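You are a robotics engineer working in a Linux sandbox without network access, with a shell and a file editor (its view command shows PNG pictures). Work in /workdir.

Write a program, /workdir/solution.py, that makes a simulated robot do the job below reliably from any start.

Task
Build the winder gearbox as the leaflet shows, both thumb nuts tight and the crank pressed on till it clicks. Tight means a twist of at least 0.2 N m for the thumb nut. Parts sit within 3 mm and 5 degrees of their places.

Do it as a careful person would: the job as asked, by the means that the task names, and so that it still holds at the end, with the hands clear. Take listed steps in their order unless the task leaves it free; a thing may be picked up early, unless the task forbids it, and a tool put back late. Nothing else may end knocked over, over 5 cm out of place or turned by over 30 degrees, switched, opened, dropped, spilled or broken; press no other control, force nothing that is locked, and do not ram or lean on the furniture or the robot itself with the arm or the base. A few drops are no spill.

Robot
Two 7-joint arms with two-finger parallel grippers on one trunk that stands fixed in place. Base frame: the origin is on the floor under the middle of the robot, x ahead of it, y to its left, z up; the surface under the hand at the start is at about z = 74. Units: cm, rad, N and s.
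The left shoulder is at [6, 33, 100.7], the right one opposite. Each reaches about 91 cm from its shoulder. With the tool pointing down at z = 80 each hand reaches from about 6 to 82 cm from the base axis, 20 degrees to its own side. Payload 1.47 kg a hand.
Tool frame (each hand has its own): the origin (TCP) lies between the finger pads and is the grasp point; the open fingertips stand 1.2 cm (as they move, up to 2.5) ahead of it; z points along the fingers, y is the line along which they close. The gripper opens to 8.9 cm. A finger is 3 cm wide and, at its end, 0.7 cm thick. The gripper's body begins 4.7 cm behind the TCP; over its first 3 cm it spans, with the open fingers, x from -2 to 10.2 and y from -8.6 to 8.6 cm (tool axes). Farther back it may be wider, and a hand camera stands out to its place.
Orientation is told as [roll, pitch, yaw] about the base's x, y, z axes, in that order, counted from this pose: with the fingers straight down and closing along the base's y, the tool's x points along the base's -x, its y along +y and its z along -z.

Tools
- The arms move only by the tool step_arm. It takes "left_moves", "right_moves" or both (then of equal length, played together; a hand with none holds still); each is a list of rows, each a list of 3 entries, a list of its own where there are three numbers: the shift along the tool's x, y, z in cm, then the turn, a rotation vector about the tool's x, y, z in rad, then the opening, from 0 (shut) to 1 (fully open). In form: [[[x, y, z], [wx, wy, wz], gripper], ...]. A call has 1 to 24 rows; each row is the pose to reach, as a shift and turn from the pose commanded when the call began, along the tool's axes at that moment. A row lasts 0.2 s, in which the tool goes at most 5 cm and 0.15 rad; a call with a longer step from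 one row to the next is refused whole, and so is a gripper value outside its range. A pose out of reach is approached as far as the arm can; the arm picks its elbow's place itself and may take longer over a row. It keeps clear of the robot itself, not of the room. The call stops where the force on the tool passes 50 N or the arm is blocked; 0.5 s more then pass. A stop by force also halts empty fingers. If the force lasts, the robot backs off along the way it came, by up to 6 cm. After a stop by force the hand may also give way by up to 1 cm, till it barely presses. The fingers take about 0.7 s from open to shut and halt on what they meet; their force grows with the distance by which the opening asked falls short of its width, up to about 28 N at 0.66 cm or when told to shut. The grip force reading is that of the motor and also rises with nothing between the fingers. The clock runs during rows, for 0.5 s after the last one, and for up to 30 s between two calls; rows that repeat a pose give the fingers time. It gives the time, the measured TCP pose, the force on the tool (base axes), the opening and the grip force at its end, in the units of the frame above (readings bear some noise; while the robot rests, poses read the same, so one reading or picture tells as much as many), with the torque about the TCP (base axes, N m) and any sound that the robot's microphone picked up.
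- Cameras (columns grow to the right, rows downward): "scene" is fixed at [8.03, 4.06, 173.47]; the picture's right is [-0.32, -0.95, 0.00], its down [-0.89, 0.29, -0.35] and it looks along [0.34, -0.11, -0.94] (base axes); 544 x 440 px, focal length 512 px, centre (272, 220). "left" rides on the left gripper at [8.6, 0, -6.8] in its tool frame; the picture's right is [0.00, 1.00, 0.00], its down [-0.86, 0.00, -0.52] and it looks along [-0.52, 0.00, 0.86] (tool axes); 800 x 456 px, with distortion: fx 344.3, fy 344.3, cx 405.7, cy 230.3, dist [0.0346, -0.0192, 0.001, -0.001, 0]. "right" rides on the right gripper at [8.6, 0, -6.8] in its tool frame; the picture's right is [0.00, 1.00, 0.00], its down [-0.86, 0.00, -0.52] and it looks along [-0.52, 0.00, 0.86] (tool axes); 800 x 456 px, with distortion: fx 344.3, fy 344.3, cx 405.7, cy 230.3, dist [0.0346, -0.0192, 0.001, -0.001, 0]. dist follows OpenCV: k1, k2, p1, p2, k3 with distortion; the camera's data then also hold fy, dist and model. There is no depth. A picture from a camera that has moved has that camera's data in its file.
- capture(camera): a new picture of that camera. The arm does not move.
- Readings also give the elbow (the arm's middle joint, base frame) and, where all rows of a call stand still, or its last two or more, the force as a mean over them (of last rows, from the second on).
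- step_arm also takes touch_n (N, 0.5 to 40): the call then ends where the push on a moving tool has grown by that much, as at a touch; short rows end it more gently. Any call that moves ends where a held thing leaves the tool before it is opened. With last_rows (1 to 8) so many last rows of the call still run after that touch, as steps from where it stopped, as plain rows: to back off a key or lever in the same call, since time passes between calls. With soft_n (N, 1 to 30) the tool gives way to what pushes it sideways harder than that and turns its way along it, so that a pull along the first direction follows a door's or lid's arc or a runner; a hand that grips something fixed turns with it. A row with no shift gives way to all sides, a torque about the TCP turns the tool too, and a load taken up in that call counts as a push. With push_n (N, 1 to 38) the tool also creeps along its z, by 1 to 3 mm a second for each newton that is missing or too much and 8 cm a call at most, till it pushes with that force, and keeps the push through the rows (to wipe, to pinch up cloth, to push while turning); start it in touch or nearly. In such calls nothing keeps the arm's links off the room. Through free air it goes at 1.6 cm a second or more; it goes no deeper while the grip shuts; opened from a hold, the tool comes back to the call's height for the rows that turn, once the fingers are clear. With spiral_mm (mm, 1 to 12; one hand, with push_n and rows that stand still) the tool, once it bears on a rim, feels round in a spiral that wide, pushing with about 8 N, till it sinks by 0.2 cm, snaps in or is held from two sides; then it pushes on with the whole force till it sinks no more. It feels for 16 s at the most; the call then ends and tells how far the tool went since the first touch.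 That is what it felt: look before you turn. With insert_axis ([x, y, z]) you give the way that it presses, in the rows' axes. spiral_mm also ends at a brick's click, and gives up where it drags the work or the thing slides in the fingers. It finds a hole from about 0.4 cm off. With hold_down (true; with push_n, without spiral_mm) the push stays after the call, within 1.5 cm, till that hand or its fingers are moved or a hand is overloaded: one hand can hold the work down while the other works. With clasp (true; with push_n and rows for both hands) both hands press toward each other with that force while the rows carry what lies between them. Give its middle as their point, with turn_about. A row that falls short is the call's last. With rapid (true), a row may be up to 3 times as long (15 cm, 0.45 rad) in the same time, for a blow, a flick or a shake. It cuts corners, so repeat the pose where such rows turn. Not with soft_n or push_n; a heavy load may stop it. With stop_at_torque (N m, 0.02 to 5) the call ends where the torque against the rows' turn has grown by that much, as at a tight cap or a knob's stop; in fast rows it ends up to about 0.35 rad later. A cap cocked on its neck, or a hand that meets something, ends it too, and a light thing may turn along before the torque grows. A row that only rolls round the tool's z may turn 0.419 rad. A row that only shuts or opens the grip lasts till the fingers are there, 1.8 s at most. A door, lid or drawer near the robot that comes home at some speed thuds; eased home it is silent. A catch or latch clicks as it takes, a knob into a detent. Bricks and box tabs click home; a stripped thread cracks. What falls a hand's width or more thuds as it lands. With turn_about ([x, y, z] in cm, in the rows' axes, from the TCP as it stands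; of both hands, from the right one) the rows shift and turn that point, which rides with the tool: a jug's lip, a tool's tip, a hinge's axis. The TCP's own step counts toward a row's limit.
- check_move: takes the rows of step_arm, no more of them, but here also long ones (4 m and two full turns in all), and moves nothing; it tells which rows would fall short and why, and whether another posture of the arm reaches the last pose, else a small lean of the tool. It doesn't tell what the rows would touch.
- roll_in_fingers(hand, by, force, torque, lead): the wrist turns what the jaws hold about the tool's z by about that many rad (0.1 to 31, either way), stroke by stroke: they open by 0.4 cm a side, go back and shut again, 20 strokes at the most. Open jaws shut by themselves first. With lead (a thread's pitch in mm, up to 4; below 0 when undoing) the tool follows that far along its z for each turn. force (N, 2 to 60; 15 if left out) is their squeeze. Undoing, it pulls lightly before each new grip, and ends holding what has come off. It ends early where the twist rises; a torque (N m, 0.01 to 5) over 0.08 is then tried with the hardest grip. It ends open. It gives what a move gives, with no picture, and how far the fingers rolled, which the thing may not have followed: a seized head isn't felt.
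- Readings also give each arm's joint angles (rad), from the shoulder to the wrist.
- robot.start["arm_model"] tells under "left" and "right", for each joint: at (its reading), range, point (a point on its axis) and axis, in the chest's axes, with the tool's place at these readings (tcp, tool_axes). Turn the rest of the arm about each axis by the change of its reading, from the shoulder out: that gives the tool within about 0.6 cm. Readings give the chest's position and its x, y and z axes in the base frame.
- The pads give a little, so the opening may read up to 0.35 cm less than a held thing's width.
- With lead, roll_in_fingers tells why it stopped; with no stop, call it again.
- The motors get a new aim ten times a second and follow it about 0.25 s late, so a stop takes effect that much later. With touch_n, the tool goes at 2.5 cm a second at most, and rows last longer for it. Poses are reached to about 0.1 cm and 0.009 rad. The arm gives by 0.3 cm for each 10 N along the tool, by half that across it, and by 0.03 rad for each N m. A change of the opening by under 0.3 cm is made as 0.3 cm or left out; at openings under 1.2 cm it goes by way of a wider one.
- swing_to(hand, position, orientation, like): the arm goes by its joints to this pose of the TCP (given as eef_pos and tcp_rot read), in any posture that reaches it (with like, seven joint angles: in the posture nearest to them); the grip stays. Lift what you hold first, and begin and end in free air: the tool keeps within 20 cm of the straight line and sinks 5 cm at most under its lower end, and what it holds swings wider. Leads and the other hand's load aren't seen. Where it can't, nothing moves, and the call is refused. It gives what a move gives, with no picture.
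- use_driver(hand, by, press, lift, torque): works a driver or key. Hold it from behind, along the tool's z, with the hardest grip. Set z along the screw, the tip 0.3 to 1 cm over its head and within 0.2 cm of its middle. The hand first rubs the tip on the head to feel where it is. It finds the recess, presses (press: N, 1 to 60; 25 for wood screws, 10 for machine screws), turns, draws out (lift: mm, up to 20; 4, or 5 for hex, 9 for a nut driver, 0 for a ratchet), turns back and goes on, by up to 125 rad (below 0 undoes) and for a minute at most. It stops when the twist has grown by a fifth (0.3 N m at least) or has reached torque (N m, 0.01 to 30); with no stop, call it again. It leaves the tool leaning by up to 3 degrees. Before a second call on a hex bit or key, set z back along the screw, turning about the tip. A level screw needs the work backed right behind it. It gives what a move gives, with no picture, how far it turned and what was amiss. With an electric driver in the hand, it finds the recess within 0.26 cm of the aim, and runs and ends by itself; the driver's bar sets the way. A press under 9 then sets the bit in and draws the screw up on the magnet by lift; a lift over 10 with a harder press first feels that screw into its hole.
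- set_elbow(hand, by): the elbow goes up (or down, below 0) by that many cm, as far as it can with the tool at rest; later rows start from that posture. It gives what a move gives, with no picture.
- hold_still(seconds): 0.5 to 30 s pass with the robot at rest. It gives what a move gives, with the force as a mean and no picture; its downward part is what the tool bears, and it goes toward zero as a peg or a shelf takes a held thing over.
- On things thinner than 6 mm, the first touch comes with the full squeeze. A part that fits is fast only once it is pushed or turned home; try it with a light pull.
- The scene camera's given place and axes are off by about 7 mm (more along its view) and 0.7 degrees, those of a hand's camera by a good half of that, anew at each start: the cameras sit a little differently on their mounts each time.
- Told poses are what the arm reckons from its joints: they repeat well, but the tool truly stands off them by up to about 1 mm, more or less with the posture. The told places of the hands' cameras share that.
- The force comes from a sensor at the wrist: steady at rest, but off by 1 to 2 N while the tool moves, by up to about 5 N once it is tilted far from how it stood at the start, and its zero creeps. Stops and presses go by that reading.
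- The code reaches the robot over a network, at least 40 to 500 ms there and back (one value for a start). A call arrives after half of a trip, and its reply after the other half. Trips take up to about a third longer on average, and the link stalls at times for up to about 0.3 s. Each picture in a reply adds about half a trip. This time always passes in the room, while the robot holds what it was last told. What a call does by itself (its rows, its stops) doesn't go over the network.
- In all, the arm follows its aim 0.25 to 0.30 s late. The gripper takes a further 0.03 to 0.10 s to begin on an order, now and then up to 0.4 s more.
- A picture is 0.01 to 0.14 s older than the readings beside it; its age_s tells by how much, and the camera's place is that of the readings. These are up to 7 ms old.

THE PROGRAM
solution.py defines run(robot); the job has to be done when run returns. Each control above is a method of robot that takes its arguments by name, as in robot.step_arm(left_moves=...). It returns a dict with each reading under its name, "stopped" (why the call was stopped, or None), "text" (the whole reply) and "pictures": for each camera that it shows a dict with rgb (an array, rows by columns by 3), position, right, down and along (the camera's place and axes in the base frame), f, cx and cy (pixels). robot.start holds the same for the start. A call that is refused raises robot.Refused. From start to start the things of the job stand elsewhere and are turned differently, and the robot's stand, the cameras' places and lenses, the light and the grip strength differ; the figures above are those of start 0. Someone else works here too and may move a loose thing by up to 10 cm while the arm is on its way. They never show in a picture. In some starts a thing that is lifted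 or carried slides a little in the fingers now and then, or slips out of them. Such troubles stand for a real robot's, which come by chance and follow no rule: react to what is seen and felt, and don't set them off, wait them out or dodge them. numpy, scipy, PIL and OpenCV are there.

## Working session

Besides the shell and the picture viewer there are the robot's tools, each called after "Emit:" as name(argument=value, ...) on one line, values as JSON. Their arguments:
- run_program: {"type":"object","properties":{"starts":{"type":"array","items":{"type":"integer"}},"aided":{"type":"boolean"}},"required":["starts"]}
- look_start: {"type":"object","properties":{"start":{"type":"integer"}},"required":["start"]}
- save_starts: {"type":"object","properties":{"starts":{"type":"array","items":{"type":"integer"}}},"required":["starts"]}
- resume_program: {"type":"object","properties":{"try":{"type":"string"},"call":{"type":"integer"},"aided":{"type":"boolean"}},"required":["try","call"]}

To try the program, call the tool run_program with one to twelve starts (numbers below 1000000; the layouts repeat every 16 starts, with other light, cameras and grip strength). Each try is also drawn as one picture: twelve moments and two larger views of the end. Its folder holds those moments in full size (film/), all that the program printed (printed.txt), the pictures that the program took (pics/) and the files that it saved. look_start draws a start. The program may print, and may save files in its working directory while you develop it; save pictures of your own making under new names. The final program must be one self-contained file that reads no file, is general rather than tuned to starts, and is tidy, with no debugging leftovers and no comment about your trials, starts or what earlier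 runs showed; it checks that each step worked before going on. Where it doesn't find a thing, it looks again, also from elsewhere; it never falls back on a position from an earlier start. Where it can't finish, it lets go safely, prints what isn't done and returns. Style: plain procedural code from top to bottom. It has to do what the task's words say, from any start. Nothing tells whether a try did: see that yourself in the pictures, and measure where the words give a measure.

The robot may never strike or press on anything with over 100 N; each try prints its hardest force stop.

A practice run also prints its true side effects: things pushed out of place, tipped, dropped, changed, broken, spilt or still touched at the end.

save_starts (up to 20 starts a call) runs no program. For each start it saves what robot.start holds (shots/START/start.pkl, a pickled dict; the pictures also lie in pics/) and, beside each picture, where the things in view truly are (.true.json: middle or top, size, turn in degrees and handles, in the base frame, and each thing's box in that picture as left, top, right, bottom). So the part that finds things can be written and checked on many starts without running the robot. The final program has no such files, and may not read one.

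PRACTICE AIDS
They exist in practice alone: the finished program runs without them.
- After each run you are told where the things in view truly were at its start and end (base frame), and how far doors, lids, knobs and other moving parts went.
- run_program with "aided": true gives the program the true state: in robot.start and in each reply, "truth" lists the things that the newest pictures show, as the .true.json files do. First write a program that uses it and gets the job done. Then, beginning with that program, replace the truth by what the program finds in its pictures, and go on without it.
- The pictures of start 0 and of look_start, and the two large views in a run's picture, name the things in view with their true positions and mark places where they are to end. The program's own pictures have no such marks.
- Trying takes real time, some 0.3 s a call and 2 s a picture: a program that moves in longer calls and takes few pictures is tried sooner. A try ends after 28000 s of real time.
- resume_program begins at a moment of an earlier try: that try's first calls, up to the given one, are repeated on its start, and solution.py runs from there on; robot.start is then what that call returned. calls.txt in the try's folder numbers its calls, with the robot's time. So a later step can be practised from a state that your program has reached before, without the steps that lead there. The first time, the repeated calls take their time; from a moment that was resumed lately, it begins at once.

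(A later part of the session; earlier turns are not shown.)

```bash
cd /workdir; cat src/30_views.py src/35_finding.py
```

```text
# ---------------------------------------------------------------------------------------------
# Pictures, and fitting a shape's outline to their edges
# ---------------------------------------------------------------------------------------------

# Middle and half width of the hue (degrees), and the least saturation.
HUES = {"red": (0, 15, 0.28), "orange": (24, 12, 0.30), "brass": (42, 13, 0.38), "yellow": (48, 14, 0.36),
        "teal": (186, 20, 0.22), "purple": (260, 32, 0.22)}


def make_view(picture, correction, balance, tool, width):
    told = frame(picture["position"],
                 Rotation.from_matrix(np.array([picture[k] for k in ("right", "down", "along")]).T).as_matrix())
    rgb = cv2.GaussianBlur(picture["rgb"].astype(np.float32) / 255, (0, 0), 0.6) * np.float32(balance)
    lens = np.array([[picture["f"], 0, picture["cx"]], [0, picture.get("fy", picture["f"]), picture["cy"]], [0, 0, 1]])
    return {"told": told, "pose": told @ correction, "rgb": rgb, "lens": lens,
            "dist": np.array(picture.get("dist", np.zeros(5)), float), "tool": tool, "width": width, "maps": {}}


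def white_balance(views):
    """The gains that make the brightest things in the views, paper for the most part, a light grey."""
    colours = np.vstack([view["rgb"][::4, ::4].reshape(-1, 3) for view in views])
    lightness = colours.min(1)
    return [0.76, 0.75, 0.735] / np.median(colours[lightness >= np.percentile(lightness, 93)], 0)


def project(view, points):
    X = (np.asarray(points, float) - view["pose"][:3, 3]) @ view["pose"][:3, :3]
    depth = np.maximum(X[..., 2], 0.5)
    x, y = X[..., 0] / depth, X[..., 1] / depth
    k1, k2, p1, p2, k3 = view["dist"]
    r2 = np.minimum(x * x + y * y, 2.2)
    gain = 1 + r2 * (k1 + r2 * (k2 + r2 * k3))
    K = view["lens"]
    return np.stack([(x * gain + 2 * p1 * x * y + p2 * (r2 + 2 * x * x)) * K[0, 0] + K[0, 2],
                     (y * gain + p1 * (r2 + 2 * y * y) + 2 * p2 * x * y) * K[1, 1] + K[1, 2]], -1)


def rays(view, pixels):
    x = cv2.undistortPoints(np.array(pixels, float).reshape(-1, 1, 2), view["lens"], view["dist"]).reshape(-1, 2)
    return np.c_[x, np.ones(len(x))] @ view["pose"][:3, :3].T


def on_plane(view, pixels, z):
    eye, d = view["pose"][:3, 3], rays(view, pixels)
    return eye + d * (z - eye[2]) / np.minimum(d[:, 2:], -1e-3)


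def in_picture(view, pixels, margin=0):
    rows, columns = view["rgb"].shape[:2]
    return ((pixels[..., 0] >= margin) & (pixels[..., 0] <= columns - 1 - margin)
            & (pixels[..., 1] >= margin) & (pixels[..., 1] <= rows - 1 - margin))


def sample(image, pixels):
    grid = np.asarray(pixels, np.float32).reshape(len(pixels), -1, 2)
    values = cv2.remap(image, grid[..., 0], grid[..., 1], cv2.INTER_LINEAR, borderMode=cv2.BORDER_REPLICATE)
    return values.reshape(pixels.shape[:-1] + image.shape[2:])


def ramp(x, low, high):
    return np.clip((x - low) / (high - low), 0, 1)


def colour_map(view, colour):
    """How well each pixel matches a colour, from 0 to 1."""
    maps = view["maps"]
    if "hsv" not in maps:
        maps["hsv"] = cv2.split(cv2.cvtColor(view["rgb"], cv2.COLOR_RGB2HSV))
    if colour not in maps:
        hue, saturation, value = maps["hsv"]
        if colour in HUES:
            middle, half, least = HUES[colour]
            off = np.abs((hue - middle + 180) % 360 - 180)
            maps[colour] = (ramp(off, half + 4, half - 4) * ramp(saturation, 0.6 * least, 1.4 * least)
                            * ramp(value, 0.03, 0.08))
        elif colour == "green":
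            r, g, b = cv2.split(view["rgb"] + 0.02)
            maps[colour] = ramp(np.log(g / np.maximum(r, b)), 0.04, 0.14)
        elif colour == "grey":
            maps[colour] = 1 - colour_map(view, "green")
        elif colour == "bright":
            maps[colour] = np.log(view["rgb"].mean(2) + 0.04)
        elif colour == "any":
            maps[colour] = np.log(view["rgb"] + 0.1) * 0.7
        elif colour == "dark":
            maps[colour] = -colour_map(view, "bright")
        elif colour == "white":
            maps[colour] = 0.6 * np.log(view["rgb"].min(2) + 0.04) - 0.5 * colour_map(view, "green")
    return maps[colour]


def draw_pieces(mask, view, T, pieces, origin=(0, 0), scale=1.0):
    for piece in pieces:
        pixels = (project(view, apply(T, piece)) - origin) * scale
        hull = cv2.convexHull(np.clip(pixels * 16, -1e6, 1e6).astype(np.int32))
        cv2.fillConvexPoly(mask, hull, 1, cv2.LINE_8, 4)
    return mask


def hidden_mask(view, blockers=()):
    """The pixels behind the hand's own fingers or behind other shapes, given as (pose, pieces)."""
    if "fingers" not in view["maps"]:
        view["maps"]["fingers"] = draw_pieces(np.zeros(view["rgb"].shape[:2], np.uint8), view, view["tool"],
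                                              box_corners(gripper_boxes(view["width"])[:11]))
    mask = view["maps"]["fingers"].copy()
    for T, pieces in blockers:
        draw_pieces(mask, view, T, pieces)
    return cv2.dilate(mask, np.ones((5, 5), np.uint8))


def silhouette(view, T, pieces, covered_by=(), spacing=2.5):
    """Points of the pieces (in their own frame) on their outline in the picture, with outward normals."""
    starts, ends = [], []
    for piece in pieces:
        hull = cv2.convexHull(project(view, apply(T, piece)).astype(np.float32), returnPoints=False).ravel()
        starts.append(piece[hull])
        ends.append(piece[np.roll(hull, -1)])
    starts, ends = np.vstack(starts), np.vstack(ends)
    a, b = project(view, apply(T, starts)), project(view, apply(T, ends))
    length = np.linalg.norm(b - a, axis=1) + 1e-9
    passed = np.cumsum(length)
    marks = np.arange(spacing / 2, passed[-1], max(spacing, passed[-1] / 3000))
    edge = np.searchsorted(passed, marks)
    points = ends[edge] + (starts - ends)[edge] * ((passed[edge] - marks) / length[edge])[:, None]
    normals = ((b - a) / length[:, None])[edge][:, ::-1] * [1, -1]
    if len(pieces) + len(covered_by) > 1:
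        pixels = project(view, apply(T, points))
        low = np.clip(pixels.min(0) - 4, -50, 900)
        size = ((np.clip(pixels.max(0) + 4, low + 1, 950) - low) * 3).astype(int) + 1
        mask = draw_pieces(np.zeros(size[::-1], np.uint8), view, T, list(pieces) + list(covered_by), low, 3)
        free = np.ones(len(points), bool)
        for out in (0.6, 2.0):
            at = np.clip(np.round((pixels + normals * out - low) * 3).astype(int), 0, size - 1)
            free &= mask[at[:, 1], at[:, 0]] == 0
        points, normals = points[free], normals[free]
    return points, normals


def ring_edge(view, T, radius, z, x=0.0, y=0.0, inward=False, spacing=2.0):
    points, normals = silhouette(view, T, [circle(radius, z, x, y, 64)], spacing=spacing)
    return points, -normals if inward else normals


def outline(view, kind, T):
    """The edges that a shape shows, as (points, normals, the colour on their inner side)."""
    if kind == "base":
        points, normals = silhouette(view, T, [SOLE], STUDS + [BLOCK], 10.0)
        upper = points[:, 2] > SOLE_TOP - 0.01
        return ([ring_edge(view, T, 0.49, DOT_TOP, x, DOT_SIDE) + (colour,) for colour, x in DOTS.items()]
                + [silhouette(view, T, [BLOCK], STUDS, 8.0) + ("dark",), (points[upper], normals[upper], "grey")])
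    height = PIECES[kind][0][:, 2].max()
    face = height if apply(inverse(T), view["pose"][:3, 3])[2] > height / 2 else 0.0
    if kind == "bearing":
        seal = abs(face - 0.015)
        return [ring_edge(view, T, 1.11, seal) + ("red",), ring_edge(view, T, 0.7, seal, inward=True) + ("red",)]
    if kind == "thumb nut":
        return [silhouette(view, T, PIECES[kind], spacing=3.5) + ("any",),
                ring_edge(view, T, 0.43, face, inward=True, spacing=1.5) + ("bright",)]
    if kind == "spacer":
        points, normals = silhouette(view, T, PIECES[kind])
        beyond = np.abs(points[:, 2] - face) > 0.01
        return [(points[beyond], normals[beyond], "any"), ring_edge(view, T, 0.8, face) + ("any",),
                ring_edge(view, T, 0.43, face, inward=True) + ("any",)]
    if kind == "crank":
        hub, arm, handle = PIECES[kind]
        return [silhouette(view, T, [hub, arm], [handle]) + ("orange",),
                silhouette(view, T, [handle], [hub, arm]) + ("dark",)]
    if kind == "plate":
        holes = [(1.35, x) for x in DOTS.values()] + [(0.46, side * STUD_PITCH) for side in (-1, 1)]
        return ([silhouette(view, T, PIECES[kind], spacing=6.0) + ("any",)]
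                + [ring_edge(view, T, radius, height, x, spacing=5.0) + ("any",) for radius, x in holes])
    return [silhouette(view, T, PIECES[kind], spacing=2.0) + (COLOUR[kind],)]


def find_edges(view, pixels, normals, colour, reach):
    """Along each normal: the offset at which the colour ends, and whether it does end there."""
    steps = np.arange(-reach - 3, reach + 3.1, 0.5)
    line = pixels[:, None] + normals[:, None] * steps[:, None]
    profile = sample(colour_map(view, colour), line)
    drop = profile[:, 4:-8] - profile[:, 8:-4]
    if colour == "any":
        drop = np.linalg.norm(drop, axis=2)
    best = np.argmax(drop * np.exp(-0.5 * (steps[6:-6] / reach) ** 2), 1)
    rows = np.arange(len(pixels))
    found = drop[rows, best] > (0.25 if colour in HUES else 0.10)
    window = sample(view["rgb"], line)[rows[:, None], best[:, None] + 6 + np.arange(-4, 5)]
    change = np.einsum("nkc,nc->nk", np.diff(window, axis=1), window[:, -1] - window[:, 0])
    weight = np.maximum(change, 0) ** 2 + 1e-12
    return steps[best + 6] + weight @ np.arange(-1.75, 2, 0.5) / weight.sum(1), found


def match_outline(view, kind, T, hidden, reach):
    """The outline's visible points, their normals, the edge pixels found for them and which were found."""
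    matches = [(np.zeros((0, 3)), np.zeros((0, 2)), np.zeros((0, 2)), np.zeros(0, bool))]
    for points, normals, colour in outline(view, kind, T):
        pixels = project(view, apply(T, points))
        seen = in_picture(view, pixels, 4)
        seen[seen] = hidden[pixels[seen, 1].astype(int), pixels[seen, 0].astype(int)] == 0
        if seen.any():
            offset, found = find_edges(view, pixels[seen], normals[seen], colour, reach)
            matches.append((points[seen], normals[seen], pixels[seen] + normals[seen] * offset[:, None], found))
    return [np.concatenate(column) for column in zip(*matches)]


def fit_pose(views, kind, T, doubt, reaches=(8, 4, 2, 2), axes=None, pivot=None, blockers=()):
    """Moves a shape onto its edges in the views. doubt: how far the pose may be off, as shifts along and
    turns about the axes. Returns the pose, the share of the outline that fits and its count of points."""
    axes = T[:3, :3] if axes is None else axes
    pivot = apply(T, PIECES[kind][0].mean(0) if kind in PIECES else np.zeros(3)) if pivot is None else pivot
    doubt = np.maximum(np.array(doubt, float), 1e-6)
    hidden = [hidden_mask(view, blockers) for view in views]

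    def moved(d):
        return shifted(turned(T, turn(axes @ d[3:]), pivot), axes @ d[:3])

    def misses(d, matches):
        pose = moved(d)
        return np.concatenate([((project(view, apply(pose, points)) - edges) * normals).sum(1)
                               for view, (points, normals, edges, _) in zip(views, matches)])

    d = np.zeros(6)
    for reach in reaches:
        matches = [match_outline(view, kind, moved(d), mask, reach) for view, mask in zip(views, hidden)]
        found = np.concatenate([m[3] for m in matches])
        if found.sum() < 8:
            return T, 0.0, len(found)
        miss = misses(d, matches)
        J = np.stack([misses(d + 1e-4 * e, matches) - miss for e in np.eye(6)], 1) / 1e-4
        step = np.zeros(6)
        for scale in (reach, reach / 2, reach / 4, reach / 4):
            weight = found / (1 + ((miss + J @ step) / max(scale, 0.5)) ** 2) ** 2
            step = -np.linalg.solve(J.T @ (J * weight[:, None]) + np.diag(doubt ** -2),
                                    J.T @ (weight * miss) + d / doubt ** 2)
        d = d + step
    return moved(d), np.mean(found & (np.abs(misses(d, matches)) < 1.0)), len(found)


# ---------------------------------------------------------------------------------------------
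# Finding the base and the parts in pictures
# ---------------------------------------------------------------------------------------------

# The tilts (degrees, about its x) in which each part can rest, and the area (cm2) that its colour covers.
RESTS = {"bearing": (0,), "thumb nut": (0,), "spacer": (0, 90), "spool pinion": (0, 103), "double gear": (0, 31, 118),
         "crank gear": (0, 50, 116), "plate": (0,), "crank": (90, -90)}
AREAS = {"bearing": (0.6, 4), "thumb nut": (2, 11), "spacer": (1.2, 11), "spool pinion": (3, 16), "double gear": (8, 34),
         "crank gear": (8, 36), "plate": (25, 130), "crank": (3, 16)}


def patch_map(view, colour):
    """Like colour_map; white counts where it stands out from its surroundings."""
    if colour != "white":
        return colour_map(view, colour)
    if "white patches" not in view["maps"]:
        size = int(3.2 * view["lens"][0, 0] / max(view["pose"][2, 3] - TABLE_Z - 4, 8)) | 1
        raised = cv2.morphologyEx(colour_map(view, colour), cv2.MORPH_TOPHAT, np.ones((size, size), np.uint8))
        view["maps"]["white patches"] = ramp(raised, 0.2, 0.5) * ramp(view["maps"]["hsv"][1], 0.36, 0.22)
    return view["maps"]["white patches"]


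def patches(view, colour, z, least, most):
    """The middles (pixels) of the patches of a colour that would cover such an area at height z."""
    mask = ((patch_map(view, colour) > 0.5) & (hidden_mask(view) == 0)).astype(np.uint8)
    _, _, stats, middles = cv2.connectedComponentsWithStats(cv2.morphologyEx(mask, cv2.MORPH_CLOSE, np.ones((3, 3), np.uint8)))
    if len(middles) < 2:
        return np.zeros((0, 2))
    d = rays(view, middles[1:])
    depth = (z - view["pose"][2, 3]) / np.minimum(d[:, 2], -1e-3)
    area = stats[1:, cv2.CC_STAT_AREA] * (depth / view["lens"][0, 0]) ** 2 / np.linalg.norm(d, axis=1)
    return middles[1:][(area > least) & (area < most) & (stats[1:, cv2.CC_STAT_AREA] >= 6)]


def base_guesses(view):
    """Poses of the base that would explain three coloured dots in a row."""
    z = TABLE_Z + DOT_TOP
    dots = [patches(view, colour, z, 0.2, 1.3) for colour in DOTS]
    if min(map(len, dots)) == 0:
        return []
    first, middle, last = [on_plane(view, pixels, z) for pixels in dots]
    rows = [(a, b, c) for a in first for b in middle if np.linalg.norm(a - b) < 1.2 * SEAT_PITCH for c in last
            if abs(np.linalg.norm(c - a) - 2 * SEAT_PITCH) < 0.5 and np.linalg.norm((a + c) / 2 - b) < 0.25]
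    return [frame(b, turn(UP * heading(c - a))) @ frame((0, -DOT_SIDE, -DOT_TOP)) for a, b, c in rows]


def spot_base(view):
    """The bare base's pose in one view, or None."""
    best, least = None, 0.55
    for guess in base_guesses(view):
        T, share, count = fit_pose([view], "base", guess, (0.3, 0.3, 0.4, 0.01, 0.01, 0.03), (5, 3, 2))
        if share > least and count > 50:
            best, least = T, share
    return best


def calibrate(views):
    """How one hand's camera really sits on its mount, and the base's pose as that hand finds it."""
    sightings = [(view, T) for view, T in zip(views, map(spot_base, views)) if T is not None]
    if len(sightings) < 3:
        return None
    first, x = sightings[-1][1], np.zeros(9)
    doubt = np.array([0.5] * 3 + [0.006] * 3 + [2, 2, 0.1])

    def poses(x):
        return (frame(x[:3], turn(x[3:6])),
                frame((first[0, 3] + x[6], first[1, 3] + x[7], TABLE_Z), turn(UP * (heading(first[:, 0]) + x[8]))))

    def misses(x, matches):
        (correction, base), result = poses(x), [3 * x / doubt]
        for (view, _), (points, normals, edges, found) in zip(sightings, matches):
            pixels = project(dict(view, pose=view["told"] @ correction), apply(base, points))
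            result.append(((pixels - edges) * normals).sum(1)[found])
        return np.concatenate(result)

    matches = [match_outline(view, "base", T, hidden_mask(view), 2) for view, T in sightings]
    return poses(least_squares(misses, x, loss="soft_l1", x_scale=doubt, args=(matches,)).x)


def inner_points(kind):
    """Points of a part that show its colour from any side."""
    if kind in ("bearing", "thumb nut"):
        return circle(0.87, PIECES[kind][0][:, 2].max(), count=12)
    if kind == "spacer":
        return np.vstack([circle(0.62, 4.0, count=8)] + [circle(0.35, z, count=3) for z in (0.5, 1.5, 2.5, 3.2)])
    pieces = BULK[kind][:2] if kind == "crank" else BULK[kind]
    points = np.vstack([p - 0.25 * np.clip((p - p.mean(0)) / (np.ptp(p, axis=0) / 2), -1, 1) for p in pieces])
    return np.vstack([points[::7]] + [(p[::31] + p.mean(0)) / 2 for p in pieces])


def resting_poses(kind):
    """The ways in which a part can rest on the table, each with the middle of its colour over the origin."""
    poses = []
    for tilt in RESTS[kind]:
        for yaw in np.arange(24) * np.pi / 12 if tilt or kind in ("plate", "crank") else [0.0]:
            R = turn(UP * yaw) @ turn([np.radians(tilt), 0, 0])
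            middle = R @ inner_points(kind).mean(0)
            poses.append(frame((-middle[0], -middle[1], TABLE_Z - (body_of(kind) @ R[2]).min()), R))
    return np.array(poses)


def middle_of(kind, T):
    return apply(T, inner_points(kind).mean(0))


def rests_flat(kind, T):
    """Whether a pose is the part's plain one on a level support."""
    if kind == "crank":
        return np.abs(T[2, [0, 2]]).max() < 0.1
    return T[2, 2] > 0.999999 and (kind in GEARS + ("spacer",) or abs(T[2, 3] - TABLE_Z) < 0.01)


def refine(views, kind, T, slack=1.0):
    """Fits a resting part closely, its teeth too. Returns its pose and the share of its outline that fits."""
    spin = 0.2 * (kind not in ("bearing", "spacer"))
    if rests_flat(kind, T):
        lean, height = 0.06 * (kind == "crank"), 0.15 * (kind in GEARS + ("crank", "spacer"))
        doubt, axes = (slack, slack, height, lean, lean, spin), turn(UP * heading(T[:3, 0]))
    else:
        doubt, axes = (slack, slack, slack, 0.15, 0.15, spin), None
    reaches = (16, 8, 8, 4, 2, 2) if kind == "plate" else (8, 4, 2, 2)
    phases = np.arange(0, 2 * np.pi / TEETH[kind] - 0.01, np.pi / 24) if kind in TEETH else [0.0]
    fits = [fit_pose(views, kind, T @ frame(axes=turn(UP * phase)), doubt, reaches, axes, middle_of(kind, T)) for phase in phases]
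    return max(fits, key=lambda fit: fit[1])[:2]


def table_guesses(views, kind):
    """Poses on the table in which a part would explain a patch of its colour."""
    rests = resting_poses(kind)
    heights = rests[:, 2, :3] @ inner_points(kind).mean(0) + rests[:, 2, 3]
    guesses = [np.zeros((0, 4, 4))]
    for view in views:
        for pixel in patches(view, COLOUR[kind], heights.mean(), *AREAS[kind]):
            eye, d = view["pose"][:3, 3], rays(view, pixel)[0]
            poses = rests.copy()
            poses[:, :2, 3] += (eye + d * (heights[:, None] - eye[2]) / d[2])[:, :2]
            guesses.append(poses)
    return np.concatenate(guesses)


def stray_guesses(views, kind):
    """Poses at any slant, where the lines of sight to patches of the part's colour meet."""
    least, most = AREAS[kind]
    lines = [(view["pose"][:3, 3], unit(rays(view, pixel)[0])) for view in views
             for pixel in patches(view, COLOUR[kind], TABLE_Z + 2, 0.4 * least, 2 * most)]
    meetings = []
    for (a, u), (b, v) in itertools.combinations(lines, 2):
        if u @ v < 0.97 and np.linalg.norm(a - b) > 1:
            s, t = np.linalg.solve([[1, -u @ v], [u @ v, -1]], [(b - a) @ u, (b - a) @ v])
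            meetings.append((np.linalg.norm(a + s * u - b - t * v), (a + s * u + b + t * v) / 2))
    middles = []
    for gap, point in sorted(meetings, key=lambda meeting: meeting[0]):
        if gap < 0.25 * np.sqrt(most) and 0 < point[2] - TABLE_Z < 11 and all(np.linalg.norm(point - m) > 0.3 for m in middles):
            middles.append(point)
    tilts = np.arange({"plate": 3, "bearing": 7, "thumb nut": 7, "spacer": 7}.get(kind, 13)) * np.pi / 12
    spins = np.arange({"plate": 12, "crank": 24}.get(kind, 1)) * np.pi / 12
    slants = [turn(tilt * level(way)) for tilt in tilts for way in np.arange(0, 6.28, np.pi / 12 / max(np.sin(tilt), 0.01))]
    poses = np.array([frame(axes=slant @ turn(UP * spin)) @ frame(-inner_points(kind).mean(0)) for slant in slants for spin in spins])
    guesses = (np.array([frame(m) for m in middles[:30000 // len(poses)]]).reshape(-1, 1, 4, 4) @ poses).reshape(-1, 4, 4)
    return guesses[(guesses[:, 2, :3] @ body_of(kind)[::5].T).min(1) + guesses[:, 2, 3] > TABLE_Z - 0.6]


def best_fits(views, kind, guesses, count):
    """Fits the guesses that match the part's colour best, at so many places. Returns (score, pose), the best first."""
    if len(guesses) == 0:
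        return []
    points = inner_points(kind) @ guesses[:, :3, :3].transpose(0, 2, 1) + guesses[:, None, :3, 3]
    middles, hits, sights = points.mean(1), [], []
    for view in views:
        pixels = project(view, points)
        near = 25 / np.maximum(np.linalg.norm(middles - view["pose"][:3, 3], axis=1), 25)
        seen = near[:, None] * in_picture(view, pixels) * (sample(hidden_mask(view), pixels) == 0)
        hits.append((seen * sample(patch_map(view, COLOUR[kind]), pixels)).mean(1))
        sights.append(seen.mean(1))
    match, found = np.sum(hits, 0) / (np.sum(sights, 0) + 0.1), []
    while match.max() > 0.3 and len(found) < count:
        here = np.linalg.norm(middles - middles[match.argmax()], axis=1) < (6 if kind == "plate" else 2.2)
        best_views = [views[k] for k in np.argsort([-hit[match.argmax()] for hit in hits])[:4]]
        untried, fits = match * here, []
        while untried.max() > 0.3 and len(fits) < 6 and max([0] + [fit[0] for fit in fits]) < 0.85:
            upright = untried * (guesses[:, 2, 2] > 0.999)
            k = np.argmax(upright if upright.max() > 0.7 * untried.max() else untried)
            T, share = refine(best_views, kind, guesses[k])
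            sunk = apply(T, body_of(kind))[:, 2].min() < TABLE_Z - 0.35
            fits.append((0.0 if sunk else np.sqrt(share * match[k]), T))
            untried[np.linalg.norm(points - points[k], axis=2).max(1) < 0.9] = 0
            untried[np.abs(guesses[:, :3, :3] - guesses[k, :3, :3]).max((1, 2)) < 0.1] = 0
        found.append(max(fits, key=lambda fit: fit[0]))
        match[here] = 0
    return sorted(found, key=lambda fit: -fit[0])
```

```bash
cd /workdir; cat src/40_arm.py src/45_room.py src/50_moves.py
```

```text
# ---------------------------------------------------------------------------------------------
# The arms' kinematics. Postures come in batches: one row of seven joint angles each.
# ---------------------------------------------------------------------------------------------

HANDS = ("left", "right")
OTHER = {"left": "right", "right": "left"}
SIDE = {"left": 1.0, "right": -1.0}
state = {}


def load_arms(start):
    state["arms"] = {}
    for hand in HANDS:
        told, chest = start["arm_model"][hand], np.array(start["chest position"])
        axes = np.array([unit(a) for a in told["axis"]])
        state["arms"][hand] = {
            "at": np.array(told["at"]), "range": np.array(told["range"]).T, "axes": axes,
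            "points": np.array(told["point"]) + chest, "skews": np.array([np.cross(np.eye(3), a) for a in axes]),
            "tool": frame(told["tcp"] + chest, Rotation.from_matrix(np.array(told["tool_axes"]).T).as_matrix())}


def shoulder(hand):
    return state["arms"][hand]["points"][0]


def forward(hand, postures):
    """The joints' axes and points, and the tool's pose, for each posture."""
    arm = state["arms"][hand]
    change = np.atleast_2d(postures) - arm["at"]
    R, t = np.tile(np.eye(3), (len(change), 1, 1)), np.zeros((len(change), 3))
    axes, points = [], []
    for axis, point, K, angle in zip(arm["axes"], arm["points"], arm["skews"], change.T[:, :, None, None]):
        axes.append(R @ axis)
        points.append(R @ point + t)
        R = R @ (np.eye(3) + np.sin(angle) * K + (1 - np.cos(angle)) * (K @ K))
        t = points[-1] - R @ point
    tools = np.tile(np.eye(4), (len(change), 1, 1))
    tools[:, :3, :3], tools[:, :3, 3] = R @ arm["tool"][:3, :3], R @ arm["tool"][:3, 3] + t
    return np.stack(axes, 1), np.stack(points, 1), tools


def solve(hand, goals, postures, swivels=None, rounds=25):
    """Postures near the given ones that reach the goals, and which of them do. A swivel is the slope
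    of the elbow's axis: 0 with the elbow upright, above 0 with the elbow leaning to the right."""
    low, high = state["arms"][hand]["range"]
    goals, q = np.reshape(goals, (-1, 4, 4)), np.array(np.atleast_2d(postures), float)
    for _ in range(rounds):
        axes, points, tools = forward(hand, q)
        twist = Rotation.from_matrix(goals[:, :3, :3] @ tools[:, :3, :3].transpose(0, 2, 1)).as_rotvec()
        miss = np.c_[(goals[:, :3, 3] - tools[:, :3, 3]) / 30, twist]
        J = np.concatenate([np.cross(axes, tools[:, None, :3, 3] - points) / 30, axes], 2)
        if swivels is not None:
            miss = np.c_[miss, swivels - axes[:, 3, 2]]
            J = np.concatenate([J, np.cross(axes, axes[:, 3:4])[:, :, 2:] * (np.arange(7) < 3)[:, None]], 2)
        if np.abs(miss).max() < 1e-4:
            break
        step = (J @ np.linalg.solve(J.transpose(0, 2, 1) @ J + 1e-3 * np.eye(J.shape[2]), miss[:, :, None]))[:, :, 0]
        q += step / np.maximum(np.abs(step).max(1, keepdims=True) / 0.4, 1)
        q[:, 3] = np.maximum(q[:, 3], 0.3)
    q[:, 6] = wrap(q[:, 6])
    inside = ((q > low + 0.08) & (q < high - 0.08)).all(1) & (q[:, 3] > 0.62)
    return q, inside & (np.abs(miss).max(1) < 2e-3)


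def follow(hand, postures, goals):
    """The postures in which the arm arrives when its tool goes straight to the goals, its joints moving least."""
    starts, goals = forward(hand, postures)[2], np.reshape(goals, (-1, 4, 4))
    twists = Rotation.from_matrix(goals[:, :3, :3] @ starts[:, :3, :3].transpose(0, 2, 1)).as_rotvec()
    for share in np.arange(1, 6) / 5:
        between = starts + share * (goals - starts)
        between[:, :3, :3] = Rotation.from_rotvec(share * twists).as_matrix() @ starts[:, :3, :3]
        postures, reached = solve(hand, between, postures, None, 6)
    return postures, reached


def postures_for(hand, goals, swivels):
    """Elbow-up postures for the goals, and which of the goals can be reached."""
    goals = np.reshape(goals, (-1, 4, 4))
    arm = goals[:, :3, 3] - 17 * goals[:, :3, 2] - shoulder(hand)
    way = np.arctan2(arm[:, 1], arm[:, 0])
    far = np.clip((np.hypot(arm[:, 0], arm[:, 1]) - 40) / 30, -0.6, 1)
    upright = np.einsum("nij,nj->ni", np.array([turn_between(-z, UP) for z in goals[:, :3, 2]]), goals[:, :3, 0])
    spin = wrap(np.arctan2(upright[:, 1], upright[:, 0]) - way)
    guess = np.c_[-SIDE[hand] * way, 0.1 + 0.8 * far, 0 * way, 2.3 - 1.2 * far, 0 * way, 0.9 + 0 * way, SIDE[hand] * spin]
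    q, _ = solve(hand, goals, guess, np.zeros(len(goals)), 12)
    return solve(hand, goals, q, np.broadcast_to(swivels, len(goals)))
# ---------------------------------------------------------------------------------------------
# The room as a map of heights, and what of the robot would touch it
# ---------------------------------------------------------------------------------------------

MAP_CORNER, MAP_CELL, MAP_SIZE = np.array([5.0, -75.0]), 0.25, (440, 560)
MAP_X, MAP_Y = np.meshgrid(*[MAP_CORNER[k] + MAP_CELL * np.arange(MAP_SIZE[k]) for k in (0, 1)], indexing="ij")


def cells(points):
    index = np.round((points[..., :2] - MAP_CORNER) / MAP_CELL).astype(int)
    return np.clip(index[..., 0], 0, MAP_SIZE[0] - 1), np.clip(index[..., 1], 0, MAP_SIZE[1] - 1)


def footprint(points):
    hull = cv2.convexHull(np.round((points[:, :2] - MAP_CORNER) / MAP_CELL * 16)[:, ::-1].astype(np.int32))
    return cv2.fillConvexPoly(np.zeros(MAP_SIZE, np.uint8), hull, 1, cv2.LINE_8, 4)


def widened(image, by):
    size = 2 * int(round(by / MAP_CELL)) + 1
    return cv2.dilate(image, cv2.getStructuringElement(cv2.MORPH_ELLIPSE if by < 2.5 else cv2.MORPH_RECT, (size, size)))


def room_without(*left_out, clutter=True):
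    """The heights of all that stands on the table, but for the parts given."""
    heights = np.maximum(state["tall"], state["clutter"] * clutter).astype(np.float32)
    shapes = [(part["pose"], BULK[part["kind"]]) for part in state["parts"]
              if part["pose"] is not None and not any(part is p for p in left_out)]
    if "base" in state:
        shapes.append((state["base"], [SOLE, BLOCK] + STUDS))
    for T, pieces in shapes:
        for piece in pieces:
            points = apply(T, piece)
            heights = np.maximum(heights, footprint(points) * np.float32(points[:, 2].max()))
    return {0: heights}


def heights_at(room, points, margin):
    if margin not in room:
        room[margin] = widened(room[0], margin)
    return room[margin][cells(points)]


def gripper_points(width):
    """Points on the gripper's skin in the tool frame."""
    points = []
    for number, (low, high) in enumerate(gripper_boxes(width)):
        counts = np.ceil((high - low) / (0.75 if number in (0, 5) else 1.7)).astype(int) + 1
        grid = np.stack(np.meshgrid(*[np.linspace(*span) for span in zip(low, high, counts)]), -1).reshape(-1, 3)
        points.append(grid[(np.isclose(grid, low) | np.isclose(grid, high)).any(1)])
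    return np.vstack(points)


def tools_clear(room, tools, points, margin, gap=0.12):
    """Which tool poses keep these points of the tool frame off the table, the wall and all things."""
    placed = points @ tools[:, :3, :3].transpose(0, 2, 1) + tools[:, None, :3, 3]
    floor = np.maximum(heights_at(room, placed, margin) + margin, TABLE_Z + gap)
    return ((placed[..., 2] > floor) & (placed[..., 1] > state["wall"] + 1.0 + margin)).all(1)


def arm_balls(hand, postures):
    """Balls that hold the arm from its elbow to its flange and, the last three, the gripper; and their radii."""
    axes, points, tools = forward(hand, postures)
    elbow, wrist, flange = points[:, 3], points[:, 5], points[:, 6]
    out, forearm = SIDE[hand] * axes[:, 3], -SIDE[hand] * axes[:, 4]
    balls = [elbow, elbow + 9 * out, wrist - 26 * forearm + 6 * out, wrist - 18 * forearm, wrist - 9 * forearm,
             wrist, wrist + 6.5 * SIDE[hand] * axes[:, 5], flange - 7 * tools[:, :3, 2], flange]
    balls += [tools[:, :3] @ point for point in ([0, 0, -9, 1], [8.8, 0, -8.3, 1], [0, 0, -1.5, 1])]
    return np.stack(balls, 1), np.array([6.5, 5.5, 5.5, 5.5, 5.5, 5.0, 4.8, 5.0, 4.5, 6.5, 3.0, 5.0])


def arm_clearance(room, hand, postures, other=None):
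    """How far each posture keeps the arm from the room and from the other arm, parked or in the posture given."""
    balls, radii = arm_balls(hand, postures)
    others = arm_balls(OTHER[hand], state["parked"][OTHER[hand]] if other is None else other)[0]
    apart = (np.linalg.norm(balls[:, :, None] - others[:, None], axis=3) - radii).min(2)
    free = np.minimum(balls[..., 2] - np.maximum(heights_at(room, balls, 5.0), TABLE_Z), balls[..., 1] - state["wall"])
    return np.minimum((apart - radii).min(1), (free - radii)[:, :-3].min(1))


def gap_to_wall(hand, postures):
    balls, radii = arm_balls(hand, postures)
    return (balls[..., 1] - radii)[:, :-3].min(1) - state["wall"]


def gap_to_gripper(points, width):
    """The least distance of points of the tool frame from the gripper."""
    low, high = gripper_boxes(width).transpose(1, 0, 2)
    points = np.reshape(points, (-1, 1, 3))
    return np.linalg.norm(np.maximum(np.maximum(low - points, points - high), 0), axis=2).min()
# ---------------------------------------------------------------------------------------------
# Moving
# ---------------------------------------------------------------------------------------------

OPEN = 8.9
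SWIVELS = {"left": (0.0, 0.2, -0.2, 0.4, -0.4), "right": (-0.1, -0.25, -0.4, -0.55, 0.1, 0.3)}
PARKED = {"left": frame((33, 40, 104), tool_axes(-np.pi / 2)), "right": frame((33, -33, 104), tool_axes(np.pi / 2))}


class Trouble(Exception):
    """A step did not work; another attempt may."""


class Refusal(Trouble):
    """The robot would not make a move."""


def call(control, hand, aim, /, **arguments):
    """Runs a control that moves one hand and keeps track of its commanded pose, which is known more
    finely than its joints read. Returns why the call stopped, if it did."""
    try:
        state["now"] = getattr(state["robot"], control)(**arguments)
    except state["robot"].Refused as refusal:
        raise Refusal(f"{control} was refused: {refusal}")
    stopped, before = state["now"]["stopped"], state["aim"][hand]
    state["heard"] += "".join(line for line in state["now"]["text"].splitlines() if line.startswith("heard"))
    if stopped and "touch_n" in arguments:
        way = aim[:3, 3] - before[:3, 3]
        share = (tool(hand)[:3, 3] - before[:3, 3]) @ way / max(way @ way, 1e-6)
        aim = frame(before[:3, 3] + share * way, before[:3, :3] @ turn(share * rotvec_of(before[:3, :3].T @ aim[:3, :3])))
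    elif "push_n" in arguments:
        aim = backed(aim, (aim[:3, 3] - tool(hand)[:3, 3]) @ aim[:3, 2])
    known = not stopped or "touch_n" in arguments
    state["aim"][hand] = aim if known and np.linalg.norm(aim[:3, 3] - tool(hand)[:3, 3]) < 0.8 else tool(hand)
    for holder in [h for h in state["held"] if opening(h) < 0.5]:
        part = state["held"].pop(holder)["part"]
        lose(part, tool(holder)[:3, 3])
        raise Trouble(f"the {part['kind']} has slipped out of the fingers")
    if stopped and "blocked" in stopped:
        raise Trouble(f"the {hand} arm was blocked")
    return stopped


def reading(hand, name):
    return np.array(state["now"][f"{hand}_{name}"], float)


def tool(hand):
    return frame(reading(hand, "eef_pos"), Rotation.from_euler("xyz", reading(hand, "tcp_rot")).as_matrix() @ FINGERS_DOWN)


def joints(hand):
    return reading(hand, "joint angles")


def opening(hand):
    return float(reading(hand, "grip_width"))


def backed(T, by):
    return shifted(T, -by * T[:3, 2])


def play(hand, poses, **guards):
    """One row for each pose. Returns why it stopped, if it did."""
    now, then = gap_to_wall(hand, [joints(hand), follow(hand, joints(hand), poses[-1])[0][0]])
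    if then < min(0.3, now - 0.2):
        raise Refusal(f"the {hand} arm would touch the wall")
    grip = float(np.clip((state["asked"][hand] + 0.05) / 8.95, 0, 1)) if state["asked"][hand] else 0.0
    steps = [inverse(state["aim"][hand]) @ T for T in poses]
    rows = [[T[:3, 3].tolist(), rotvec_of(T[:3, :3]).tolist(), grip] for T in steps]
    return call("step_arm", hand, poses[-1], **{hand + "_moves": rows}, **guards)


def rest(hand, rows=1, **guards):
    return play(hand, [state["aim"][hand]] * rows, **guards)


def set_fingers(hand, width):
    state["asked"][hand] = width
    rest(hand)


def glide(hand, goal, pace=3.0, **guards):
    """Goes straight to a pose, by about pace cm a row. Returns why it stopped, if it did."""
    start = state["aim"][hand]
    way = inverse(start) @ goal
    shift, twist = way[:3, 3], rotvec_of(way[:3, :3])
    count = int(np.clip(np.ceil(max(np.linalg.norm(shift) / pace, np.linalg.norm(twist) / 0.1)), 1, 24))
    stopped = play(hand, [start @ frame(shift * k / count, turn(twist * k / count)) for k in range(1, count + 1)], **guards)
    if not stopped and np.linalg.norm((tool(hand) - goal)[:2, 3]) > 0.8:
        raise Trouble(f"the {hand} hand fell short of its goal")
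    return stopped


def rise(hand, by):
    glide(hand, shifted(state["aim"][hand], UP * by), 2.0)


def pick_postures(room, hand, goals):
    """For each goal a posture that keeps the arm clear, and which goals have one."""
    goals = np.reshape(goals, (-1, 4, 4))
    postures, best = np.zeros((len(goals), 7)), np.full(len(goals), 0.8)
    wanted = np.linalg.norm(goals[:, :3, 3] - 17 * goals[:, :3, 2] - shoulder(hand), axis=1) < 78
    for swivel in SWIVELS[hand]:
        todo = np.flatnonzero(wanted & (best < 4.5))
        if len(todo):
            others, reached = postures_for(hand, goals[todo], swivel)
            clearance = arm_clearance(room, hand, others)
            better = reached & (clearance > best[todo] + 0.5)
            postures[todo[better]], best[todo[better]] = others[better], clearance[better]
    return postures, best > 1.0


def way_clear(room, hand, start, end, points, clearance):
    postures = np.linspace(start, end, 30)
    tools = forward(hand, postures)[2]
    away = np.linalg.norm(tools[:, None, :3, 3] - tools[[0, -1], :3, 3], axis=2).min(1)
    return (arm_clearance(room, hand, postures, joints(OTHER[hand])).min() > clearance
            and tools_clear(room, tools[away > 0.7], points, 0.25).all()
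            and tools_clear(room, tools[away > 4], points, 1.5, 1.5).all())


def plan_route(room, hand, start, end, points):
    """The postures to swing through: the end alone, or one or two higher ones before it."""
    clearance = min(1.0, arm_clearance(room, hand, [start, end], joints(OTHER[hand])).min() - 0.05)
    if way_clear(room, hand, start, end, points, clearance):
        return [end]
    seeds = np.repeat(np.linspace(start, end, 3), 3, 0)
    axes, _, tools = forward(hand, seeds)
    goals = [shifted(T, rise * (UP + 0.4 * unit(([40, 10 * SIDE[hand], 0] - T[:3, 3]) * [1, 1, 0])))
             for T, rise in zip(tools, (4, 10, 18) * 3)]
    stops = [start, end] + [np.array([0.45, 0.15, 0, 1.55, 0, 1.45, q[6]]) for q in (start, end)]
    for swivels in (axes[:, 3, 2], axes[:, 3, 2] + 0.3 * SIDE[hand]):
        postures, reached = solve(hand, goals, seeds, swivels)
        stops += list(postures[reached])
    between = range(2, len(stops))
    routes = [(0, a, 1) for a in between] + [(0, a, b, 1) for a in between for b in between if a != b]
    legs = {}
    for route in sorted(routes, key=lambda r: (np.linalg.norm(np.diff([stops[k] for k in r], axis=0), axis=1) + 0.7).sum()):
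        for a, b in zip(route, route[1:]):
            if (a, b) not in legs:
                legs[a, b] = way_clear(room, hand, stops[a], stops[b], points, clearance)
            if not legs[a, b]:
                break
        else:
            return [stops[k] for k in route[1:]]
    raise Trouble(f"the {hand} hand has no clear way")


def swing(hand, goal, posture, halvings=3):
    """Goes by the joints to a pose; by halves where the way is long or is refused."""
    start = joints(hand)
    if np.abs(posture - start).max() < 2.8:
        angles = Rotation.from_matrix(goal[:3, :3] @ FINGERS_DOWN).as_euler("xyz")
        try:
            stopped = call("swing_to", hand, goal, hand=hand, position=goal[:3, 3].tolist(), orientation=angles.tolist(),
                           like=posture.tolist())
        except Refusal:
            if halvings == 0:
                raise
        else:
            if stopped:
                raise Trouble(f"the {hand} hand was stopped on its way")
            return
    middle = (start + posture) / 2
    swing(hand, forward(hand, middle)[2][0], middle, max(halvings - 1, 0))
    swing(hand, goal, posture, max(halvings - 1, 0))


def load_of(hand):
    """Points of what the hand holds, in the tool frame."""
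    held = state["held"].get(hand)
    return apply(held["pose"], body_of(held["part"]["kind"])[::3]) if held else np.zeros((0, 3))


def travel(hand, goal, posture=None):
    """Swings the hand to a pose by a way that is clear."""
    room = room_without()
    if posture is None:
        postures, found = pick_postures(room, hand, goal)
        if not found[0]:
            raise Trouble(f"the {hand} hand cannot reach its goal")
        posture = postures[0]
    route = plan_route(room, hand, joints(hand), posture, np.vstack([gripper_points(opening(hand)), load_of(hand)]))
    for posture, T in zip(route, list(forward(hand, route)[2][:-1]) + [goal]):
        swing(hand, T, posture)


def park(hand):
    if np.linalg.norm(tool(hand)[:3, 3] - PARKED[hand][:3, 3]) > 3:
        travel(hand, PARKED[hand], state["parked"][hand])


def look(hand):
    """A picture by the hand's camera, whose told place also gives the tool's pose more finely than its reading."""
    picture = state["robot"].capture(camera=hand)["pictures"][hand]
    view = make_view(picture, state["correction"][hand], state["balance"][hand], tool(hand), opening(hand))
    state["mounts"][hand].append(inverse(tool(hand)) @ view["told"])
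    view["tool"] = view["told"] @ inverse(mean_pose(state["mounts"][hand]))
    return view
```

```bash
cd /workdir; cat src/55_survey.py
```

```text
# ---------------------------------------------------------------------------------------------
# Looking over the table
# ---------------------------------------------------------------------------------------------

COUNTS = {"plate": 1, "double gear": 1, "crank gear": 1, "crank": 1, "spool pinion": 1,
          "bearing": 6, "thumb nut": 2, "spacer": 2}
LEAST_SCORES = {"bearing": 0.48, "thumb nut": 0.62, "spacer": 0.65}
LOOKOUTS = {"right": [(48, -33, np.pi / 2), (33, -12, -0.1), (35, -15, -np.pi / 2), (58, -15, -np.pi / 2)],
            "left": [(42, 42, -np.pi / 2), (62, 30, -np.pi / 2), (33, 12, 0.1), (42, 8, np.pi / 2)]}
CLOSER_LOOKS = [(66, -33), (40, -38), (33, -15), (60, -10), (82, -35), (35, 15), (55, 12), (45, 35), (68, 25), (82, 18)]


def tour(hand):
    """Pictures of the table from high up."""
    views = []
    park(OTHER[hand])
    for x, y, yaw in LOOKOUTS[hand]:
        travel(hand, frame((x, y, 104), tool_axes(yaw)))
        views.append(look(hand))
    return views


def look_around(hand, point, count, distance=13.0, spread=0.0):
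    """Pictures of a point from poses that are as unlike one another as the arm can manage."""
    outward = cross(unit((point - shoulder(hand)) * [1, 1, 0]), UP)
    leans = [0 * UP] + [turn(UP * way) @ outward * size for size in (0.35, 0.65) for way in (0, 1.2, -1.2)]
    goals = np.array([frame(point, tool_axes(yaw, lean)) @ frame((0, aside, -distance - 8 * np.linalg.norm(lean)))
                      for lean in leans for yaw in np.pi / 2 + np.arange(8) * np.pi / 4 for aside in (-spread, spread)])
    room = room_without()
    goals = goals[tools_clear(room, goals, gripper_points(opening(hand)), 2.0, 10.0)]
    postures, found = pick_postures(room, hand, goals)
    goals, postures, chosen, views = goals[found], postures[found], [0], []
    if len(goals) == 0:
        return views
    while len(chosen) < min(count, len(goals)):
        likeness = np.einsum("nij,mij->nm", goals[:, :3, :3], goals[chosen, :3, :3]).max(1)
        likeness += 0.02 * (-1) ** len(chosen) * np.einsum("ni,ni->n", goals[:, :3, 1], goals[:, :3, 3] - point)
        chosen.append(np.argmin(likeness + 4 * goals[:, 2, 2] * (len(chosen) == 1)))
    park(OTHER[hand])
    for k in sorted(chosen, key=lambda k: postures[k, 6] * np.sign(-joints(hand)[6])):
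        travel(hand, goals[k], postures[k])
        views.append(look(hand))
    return views


def map_room(views):
    """Where the table is bare and where the wall runs. Large things at the back are leaflets that lean back."""
    ground = np.stack([MAP_X, MAP_Y, np.full(MAP_SIZE, TABLE_Z)], -1)
    bare = np.zeros(MAP_SIZE, np.uint8)
    for view in views:
        pixels = project(view, ground)
        bare |= (in_picture(view, pixels) & ((ground - view["pose"][:3, 3]) @ view["pose"][:3, 2] > 1)
                 & (sample(widened(hidden_mask(view), 2.0), pixels) == 0)
                 & (sample(cv2.blur(colour_map(view, "green"), (3, 3)), pixels) > 0.6))
    _, labels, stats, _ = cv2.connectedComponentsWithStats(cv2.morphologyEx(bare, cv2.MORPH_OPEN, np.ones((5, 5))))
    bare = labels == 1 + np.argmax(stats[1:, cv2.CC_STAT_AREA])
    edge = np.percentile(MAP_Y[0, bare[bare.sum(1) > 80].argmax(1)], 30)
    front = np.percentile(MAP_X[bare[:, bare.sum(0) > 40].argmax(0), 0], 30)
    table = (MAP_Y > edge) & (MAP_X > front)
    covered = (table & ~bare & (MAP_X > front + 33)).astype(np.uint8)
    sheets, wide = [cv2.morphologyEx(covered, cv2.MORPH_OPEN, np.ones((size, size))) for size in (57, 13)]
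    for _ in range(20):
        sheets = cv2.dilate(sheets, np.ones((3, 3))) & wide
    behind = np.cumsum(np.maximum.accumulate(sheets, 0), 0) * MAP_CELL
    tall = np.where(behind > 0, TABLE_Z + np.minimum(1.0 + 1.6 * behind, 28), 0).astype(np.float32)
    state.update(wall=edge - 1.5, bare=bare, table=table, tall=tall)


def on_base(places):
    return (np.abs(apply(inverse(state["base"]), places))[..., :2] < [11.3, 4.8]).all(-1)


def may_be_at(kind, guesses):
    """Those of the poses in which a loose part not yet known may be."""
    middles = guesses[:, :3] @ np.append(inner_points(kind).mean(0), 1)
    free = state["table"][cells(middles)] & (state["tall"][cells(middles)] == 0) & (np.abs(middles[:, :2]) < [96, 64]).all(1)
    for part in state["parts"]:
        if part["pose"] is not None and part["kind"] != "plate":
            free &= np.linalg.norm(middles - middle_of(part["kind"], part["pose"]), axis=1) > 1.5
    return guesses[free]


def lost_parts():
    held = [h["part"] for h in state["held"].values()]
    return [p for p in state["parts"] if p["pose"] is None and not any(p is h for h in held)]


def loose_parts(kind):
    return [p for p in state["parts"] if p["kind"] == kind and p["pose"] is not None and not p["placed"]]


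def candidates(views, kind, count, strays):
    """Where the views show a part of this kind on the table and, with strays, on or against other things."""
    known = [(p["pose"], BULK[p["kind"]]) for p in state["parts"] if p["placed"]] + [(state["base"], [SOLE, BLOCK] + STUDS)]
    masked = [dict(view, maps=dict(view["maps"], fingers=hidden_mask(view, known))) for view in views]
    guesses = may_be_at(kind, table_guesses(masked, kind))
    found = best_fits(masked, kind, guesses[~on_base(guesses[:, :3, 3])], count + 6)
    if strays:
        found += [(score - 0.06, T) for score, T in best_fits(views, kind, may_be_at(kind, stray_guesses(views, kind)), 4)]
    denials = [place for denied, place in state["denied"] if denied == kind]
    found = [(score - 0.08 * sum(np.linalg.norm(middle_of(kind, T) - place) < 1.5 for place in denials), T) for score, T in found]
    return sorted(found, key=lambda fit: -fit[0])


def list_parts(views, strays=False):
    """Gives a pose to each lost part that the views show."""
    for kind in COUNTS:
        missing = [p for p in lost_parts() if p["kind"] == kind]
        if missing and views:
            for score, T in candidates(views, kind, len(missing), strays):
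                if missing and score > LEAST_SCORES.get(kind, 0.55) and len(may_be_at(kind, T[None])):
                    missing.pop(0)["pose"] = T


def map_clutter():
    """All else that covers the table is taken to be low things, which the fingers should avoid."""
    other = (state["table"] & ~state["bare"]).astype(np.uint8)
    shapes = [apply(p["pose"], body_of(p["kind"])) for p in state["parts"] if p["pose"] is not None]
    for points in shapes + [apply(state["base"], SOLE)]:
        other[widened(footprint(points), 1.0) > 0] = 0
    state["clutter"] = cv2.morphologyEx(other, cv2.MORPH_OPEN, np.ones((5, 5))) * np.float32(TABLE_Z + 2.1)


def look_closer(wanting):
    for x, y in CLOSER_LOOKS:
        if wanting():
            list_parts(look_around("left" if y > 0 else "right", np.array([x, y, TABLE_Z]), 3, 20.0), strays=True)


def survey():
    views = {hand: tour(hand) for hand in ("right", "left")}
    for hand in HANDS:
        state["balance"][hand] = white_balance(views[hand])
        for view in views[hand]:
            view["rgb"] *= np.float32(state["balance"][hand])
    map_room(views["left"] + views["right"])
    bases = [T for T in map(spot_base, views["left"] + views["right"]) if T is not None]
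    for hand, x, y in [("left", 48, 5), ("right", 48, -15), ("right", 66, -15), ("right", 35, -15), ("left", 62, 15)]:
        if not bases:
            bases = [T for T in map(spot_base, look_around(hand, np.array([x, y, TABLE_Z]), 2, 22)) if T is not None]
    if not bases:
        raise Trouble("the base is not to be seen")
    state["base"] = bases[0]
    for hand in HANDS:
        for distance in (14, 17, 21):
            views[hand] += look_around(hand, apply(state["base"], [0, DOT_SIDE / 2, BLOCK_TOP]), 4, distance, 6.0)
            found = calibrate(views[hand])
            if found:
                break
        else:
            raise Trouble(f"the {hand} camera does not find the base")
        state["correction"][hand], state["base by"][hand] = found
        for view in views[hand]:
            view.update(pose=view["told"] @ state["correction"][hand], maps={})
    state["base"] = state["base by"]["right"]
    map_room(views["left"] + views["right"])
    list_parts(views["left"] + views["right"])
    list_parts(views["left"] + views["right"], strays=True)
    look_closer(lost_parts)
    map_clutter()


def lose(part, place):
    part.update({"pose": None, "last seen": place, "searches": 0})


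def deny(part):
    """Gives up a part's supposed pose, and trusts a later sighting of it in the same place less."""
    place = middle_of(part["kind"], part["pose"])
    state["denied"].append((part["kind"], place))
    lose(part, place)


def review(view):
    """Forgets the places of loose parts that this view shows to be bare table."""
    for part in state["parts"]:
        if part["pose"] is not None and not part["placed"]:
            points = apply(part["pose"], inner_points(part["kind"]))
            pixels, depth = project(view, points), (points - view["pose"][:3, 3]) @ view["pose"][:3, 2]
            if depth.min() > 3 and (in_picture(view, pixels) * sample(colour_map(view, "green"), pixels[None])[0]).mean() > 0.6:
                lose(part, points.mean(0))


def search(kind):
    """Looks for lost parts where they were last seen and, if none of this kind is at hand, all over the table."""
    for part in lost_parts():
        if "last seen" in part and (part["searches"] == 0 or part["kind"] == kind):
            point, views = np.append(part["last seen"][:2], TABLE_Z), []
            hands = sorted(HANDS, key=lambda h: np.linalg.norm(point - shoulder(h)))
            part["searches"] += 1
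            for hand, distance in zip(hands + hands[:1], np.roll([19.0, 23.0, 13.0], part["searches"] - 1)):
                if part["pose"] is None:
                    views += look_around(hand, point, 3, distance)
                    list_parts(views, strays=True)
    if not loose_parts(kind):
        views = tour("right") + tour("left")
        for view in views:
            review(view)
        list_parts(views, strays=True)
        look_closer(lambda: not loose_parts(kind))


def begin(robot):
    nothing = np.zeros(MAP_SIZE, np.float32)
    state.update({"robot": robot, "now": robot.start, "tall": nothing, "clutter": nothing, "base by": {}, "held": {}, "heard": "",
                  "parts": [{"kind": kind, "pose": None, "placed": False, "tried": []}
                            for kind in COUNTS for _ in range(COUNTS[kind])],
                  "denied": [], "asked": dict.fromkeys(HANDS, OPEN), "balance": dict.fromkeys(HANDS, 1.0),
                  "correction": dict.fromkeys(HANDS, np.eye(4)), "mounts": {hand: [] for hand in HANDS}})
    load_arms(robot.start)
    state["aim"] = {hand: tool(hand) for hand in HANDS}
    state["parked"] = {hand: postures_for(hand, PARKED[hand], SWIVELS[hand][0])[0][0] for hand in HANDS}
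    balls, radii = arm_balls("right", joints("right"))
    state["wall"] = min(-50.0, (balls[0, :, 1] - radii).min() - 0.5, tool("right")[1, 3] - 12)
```

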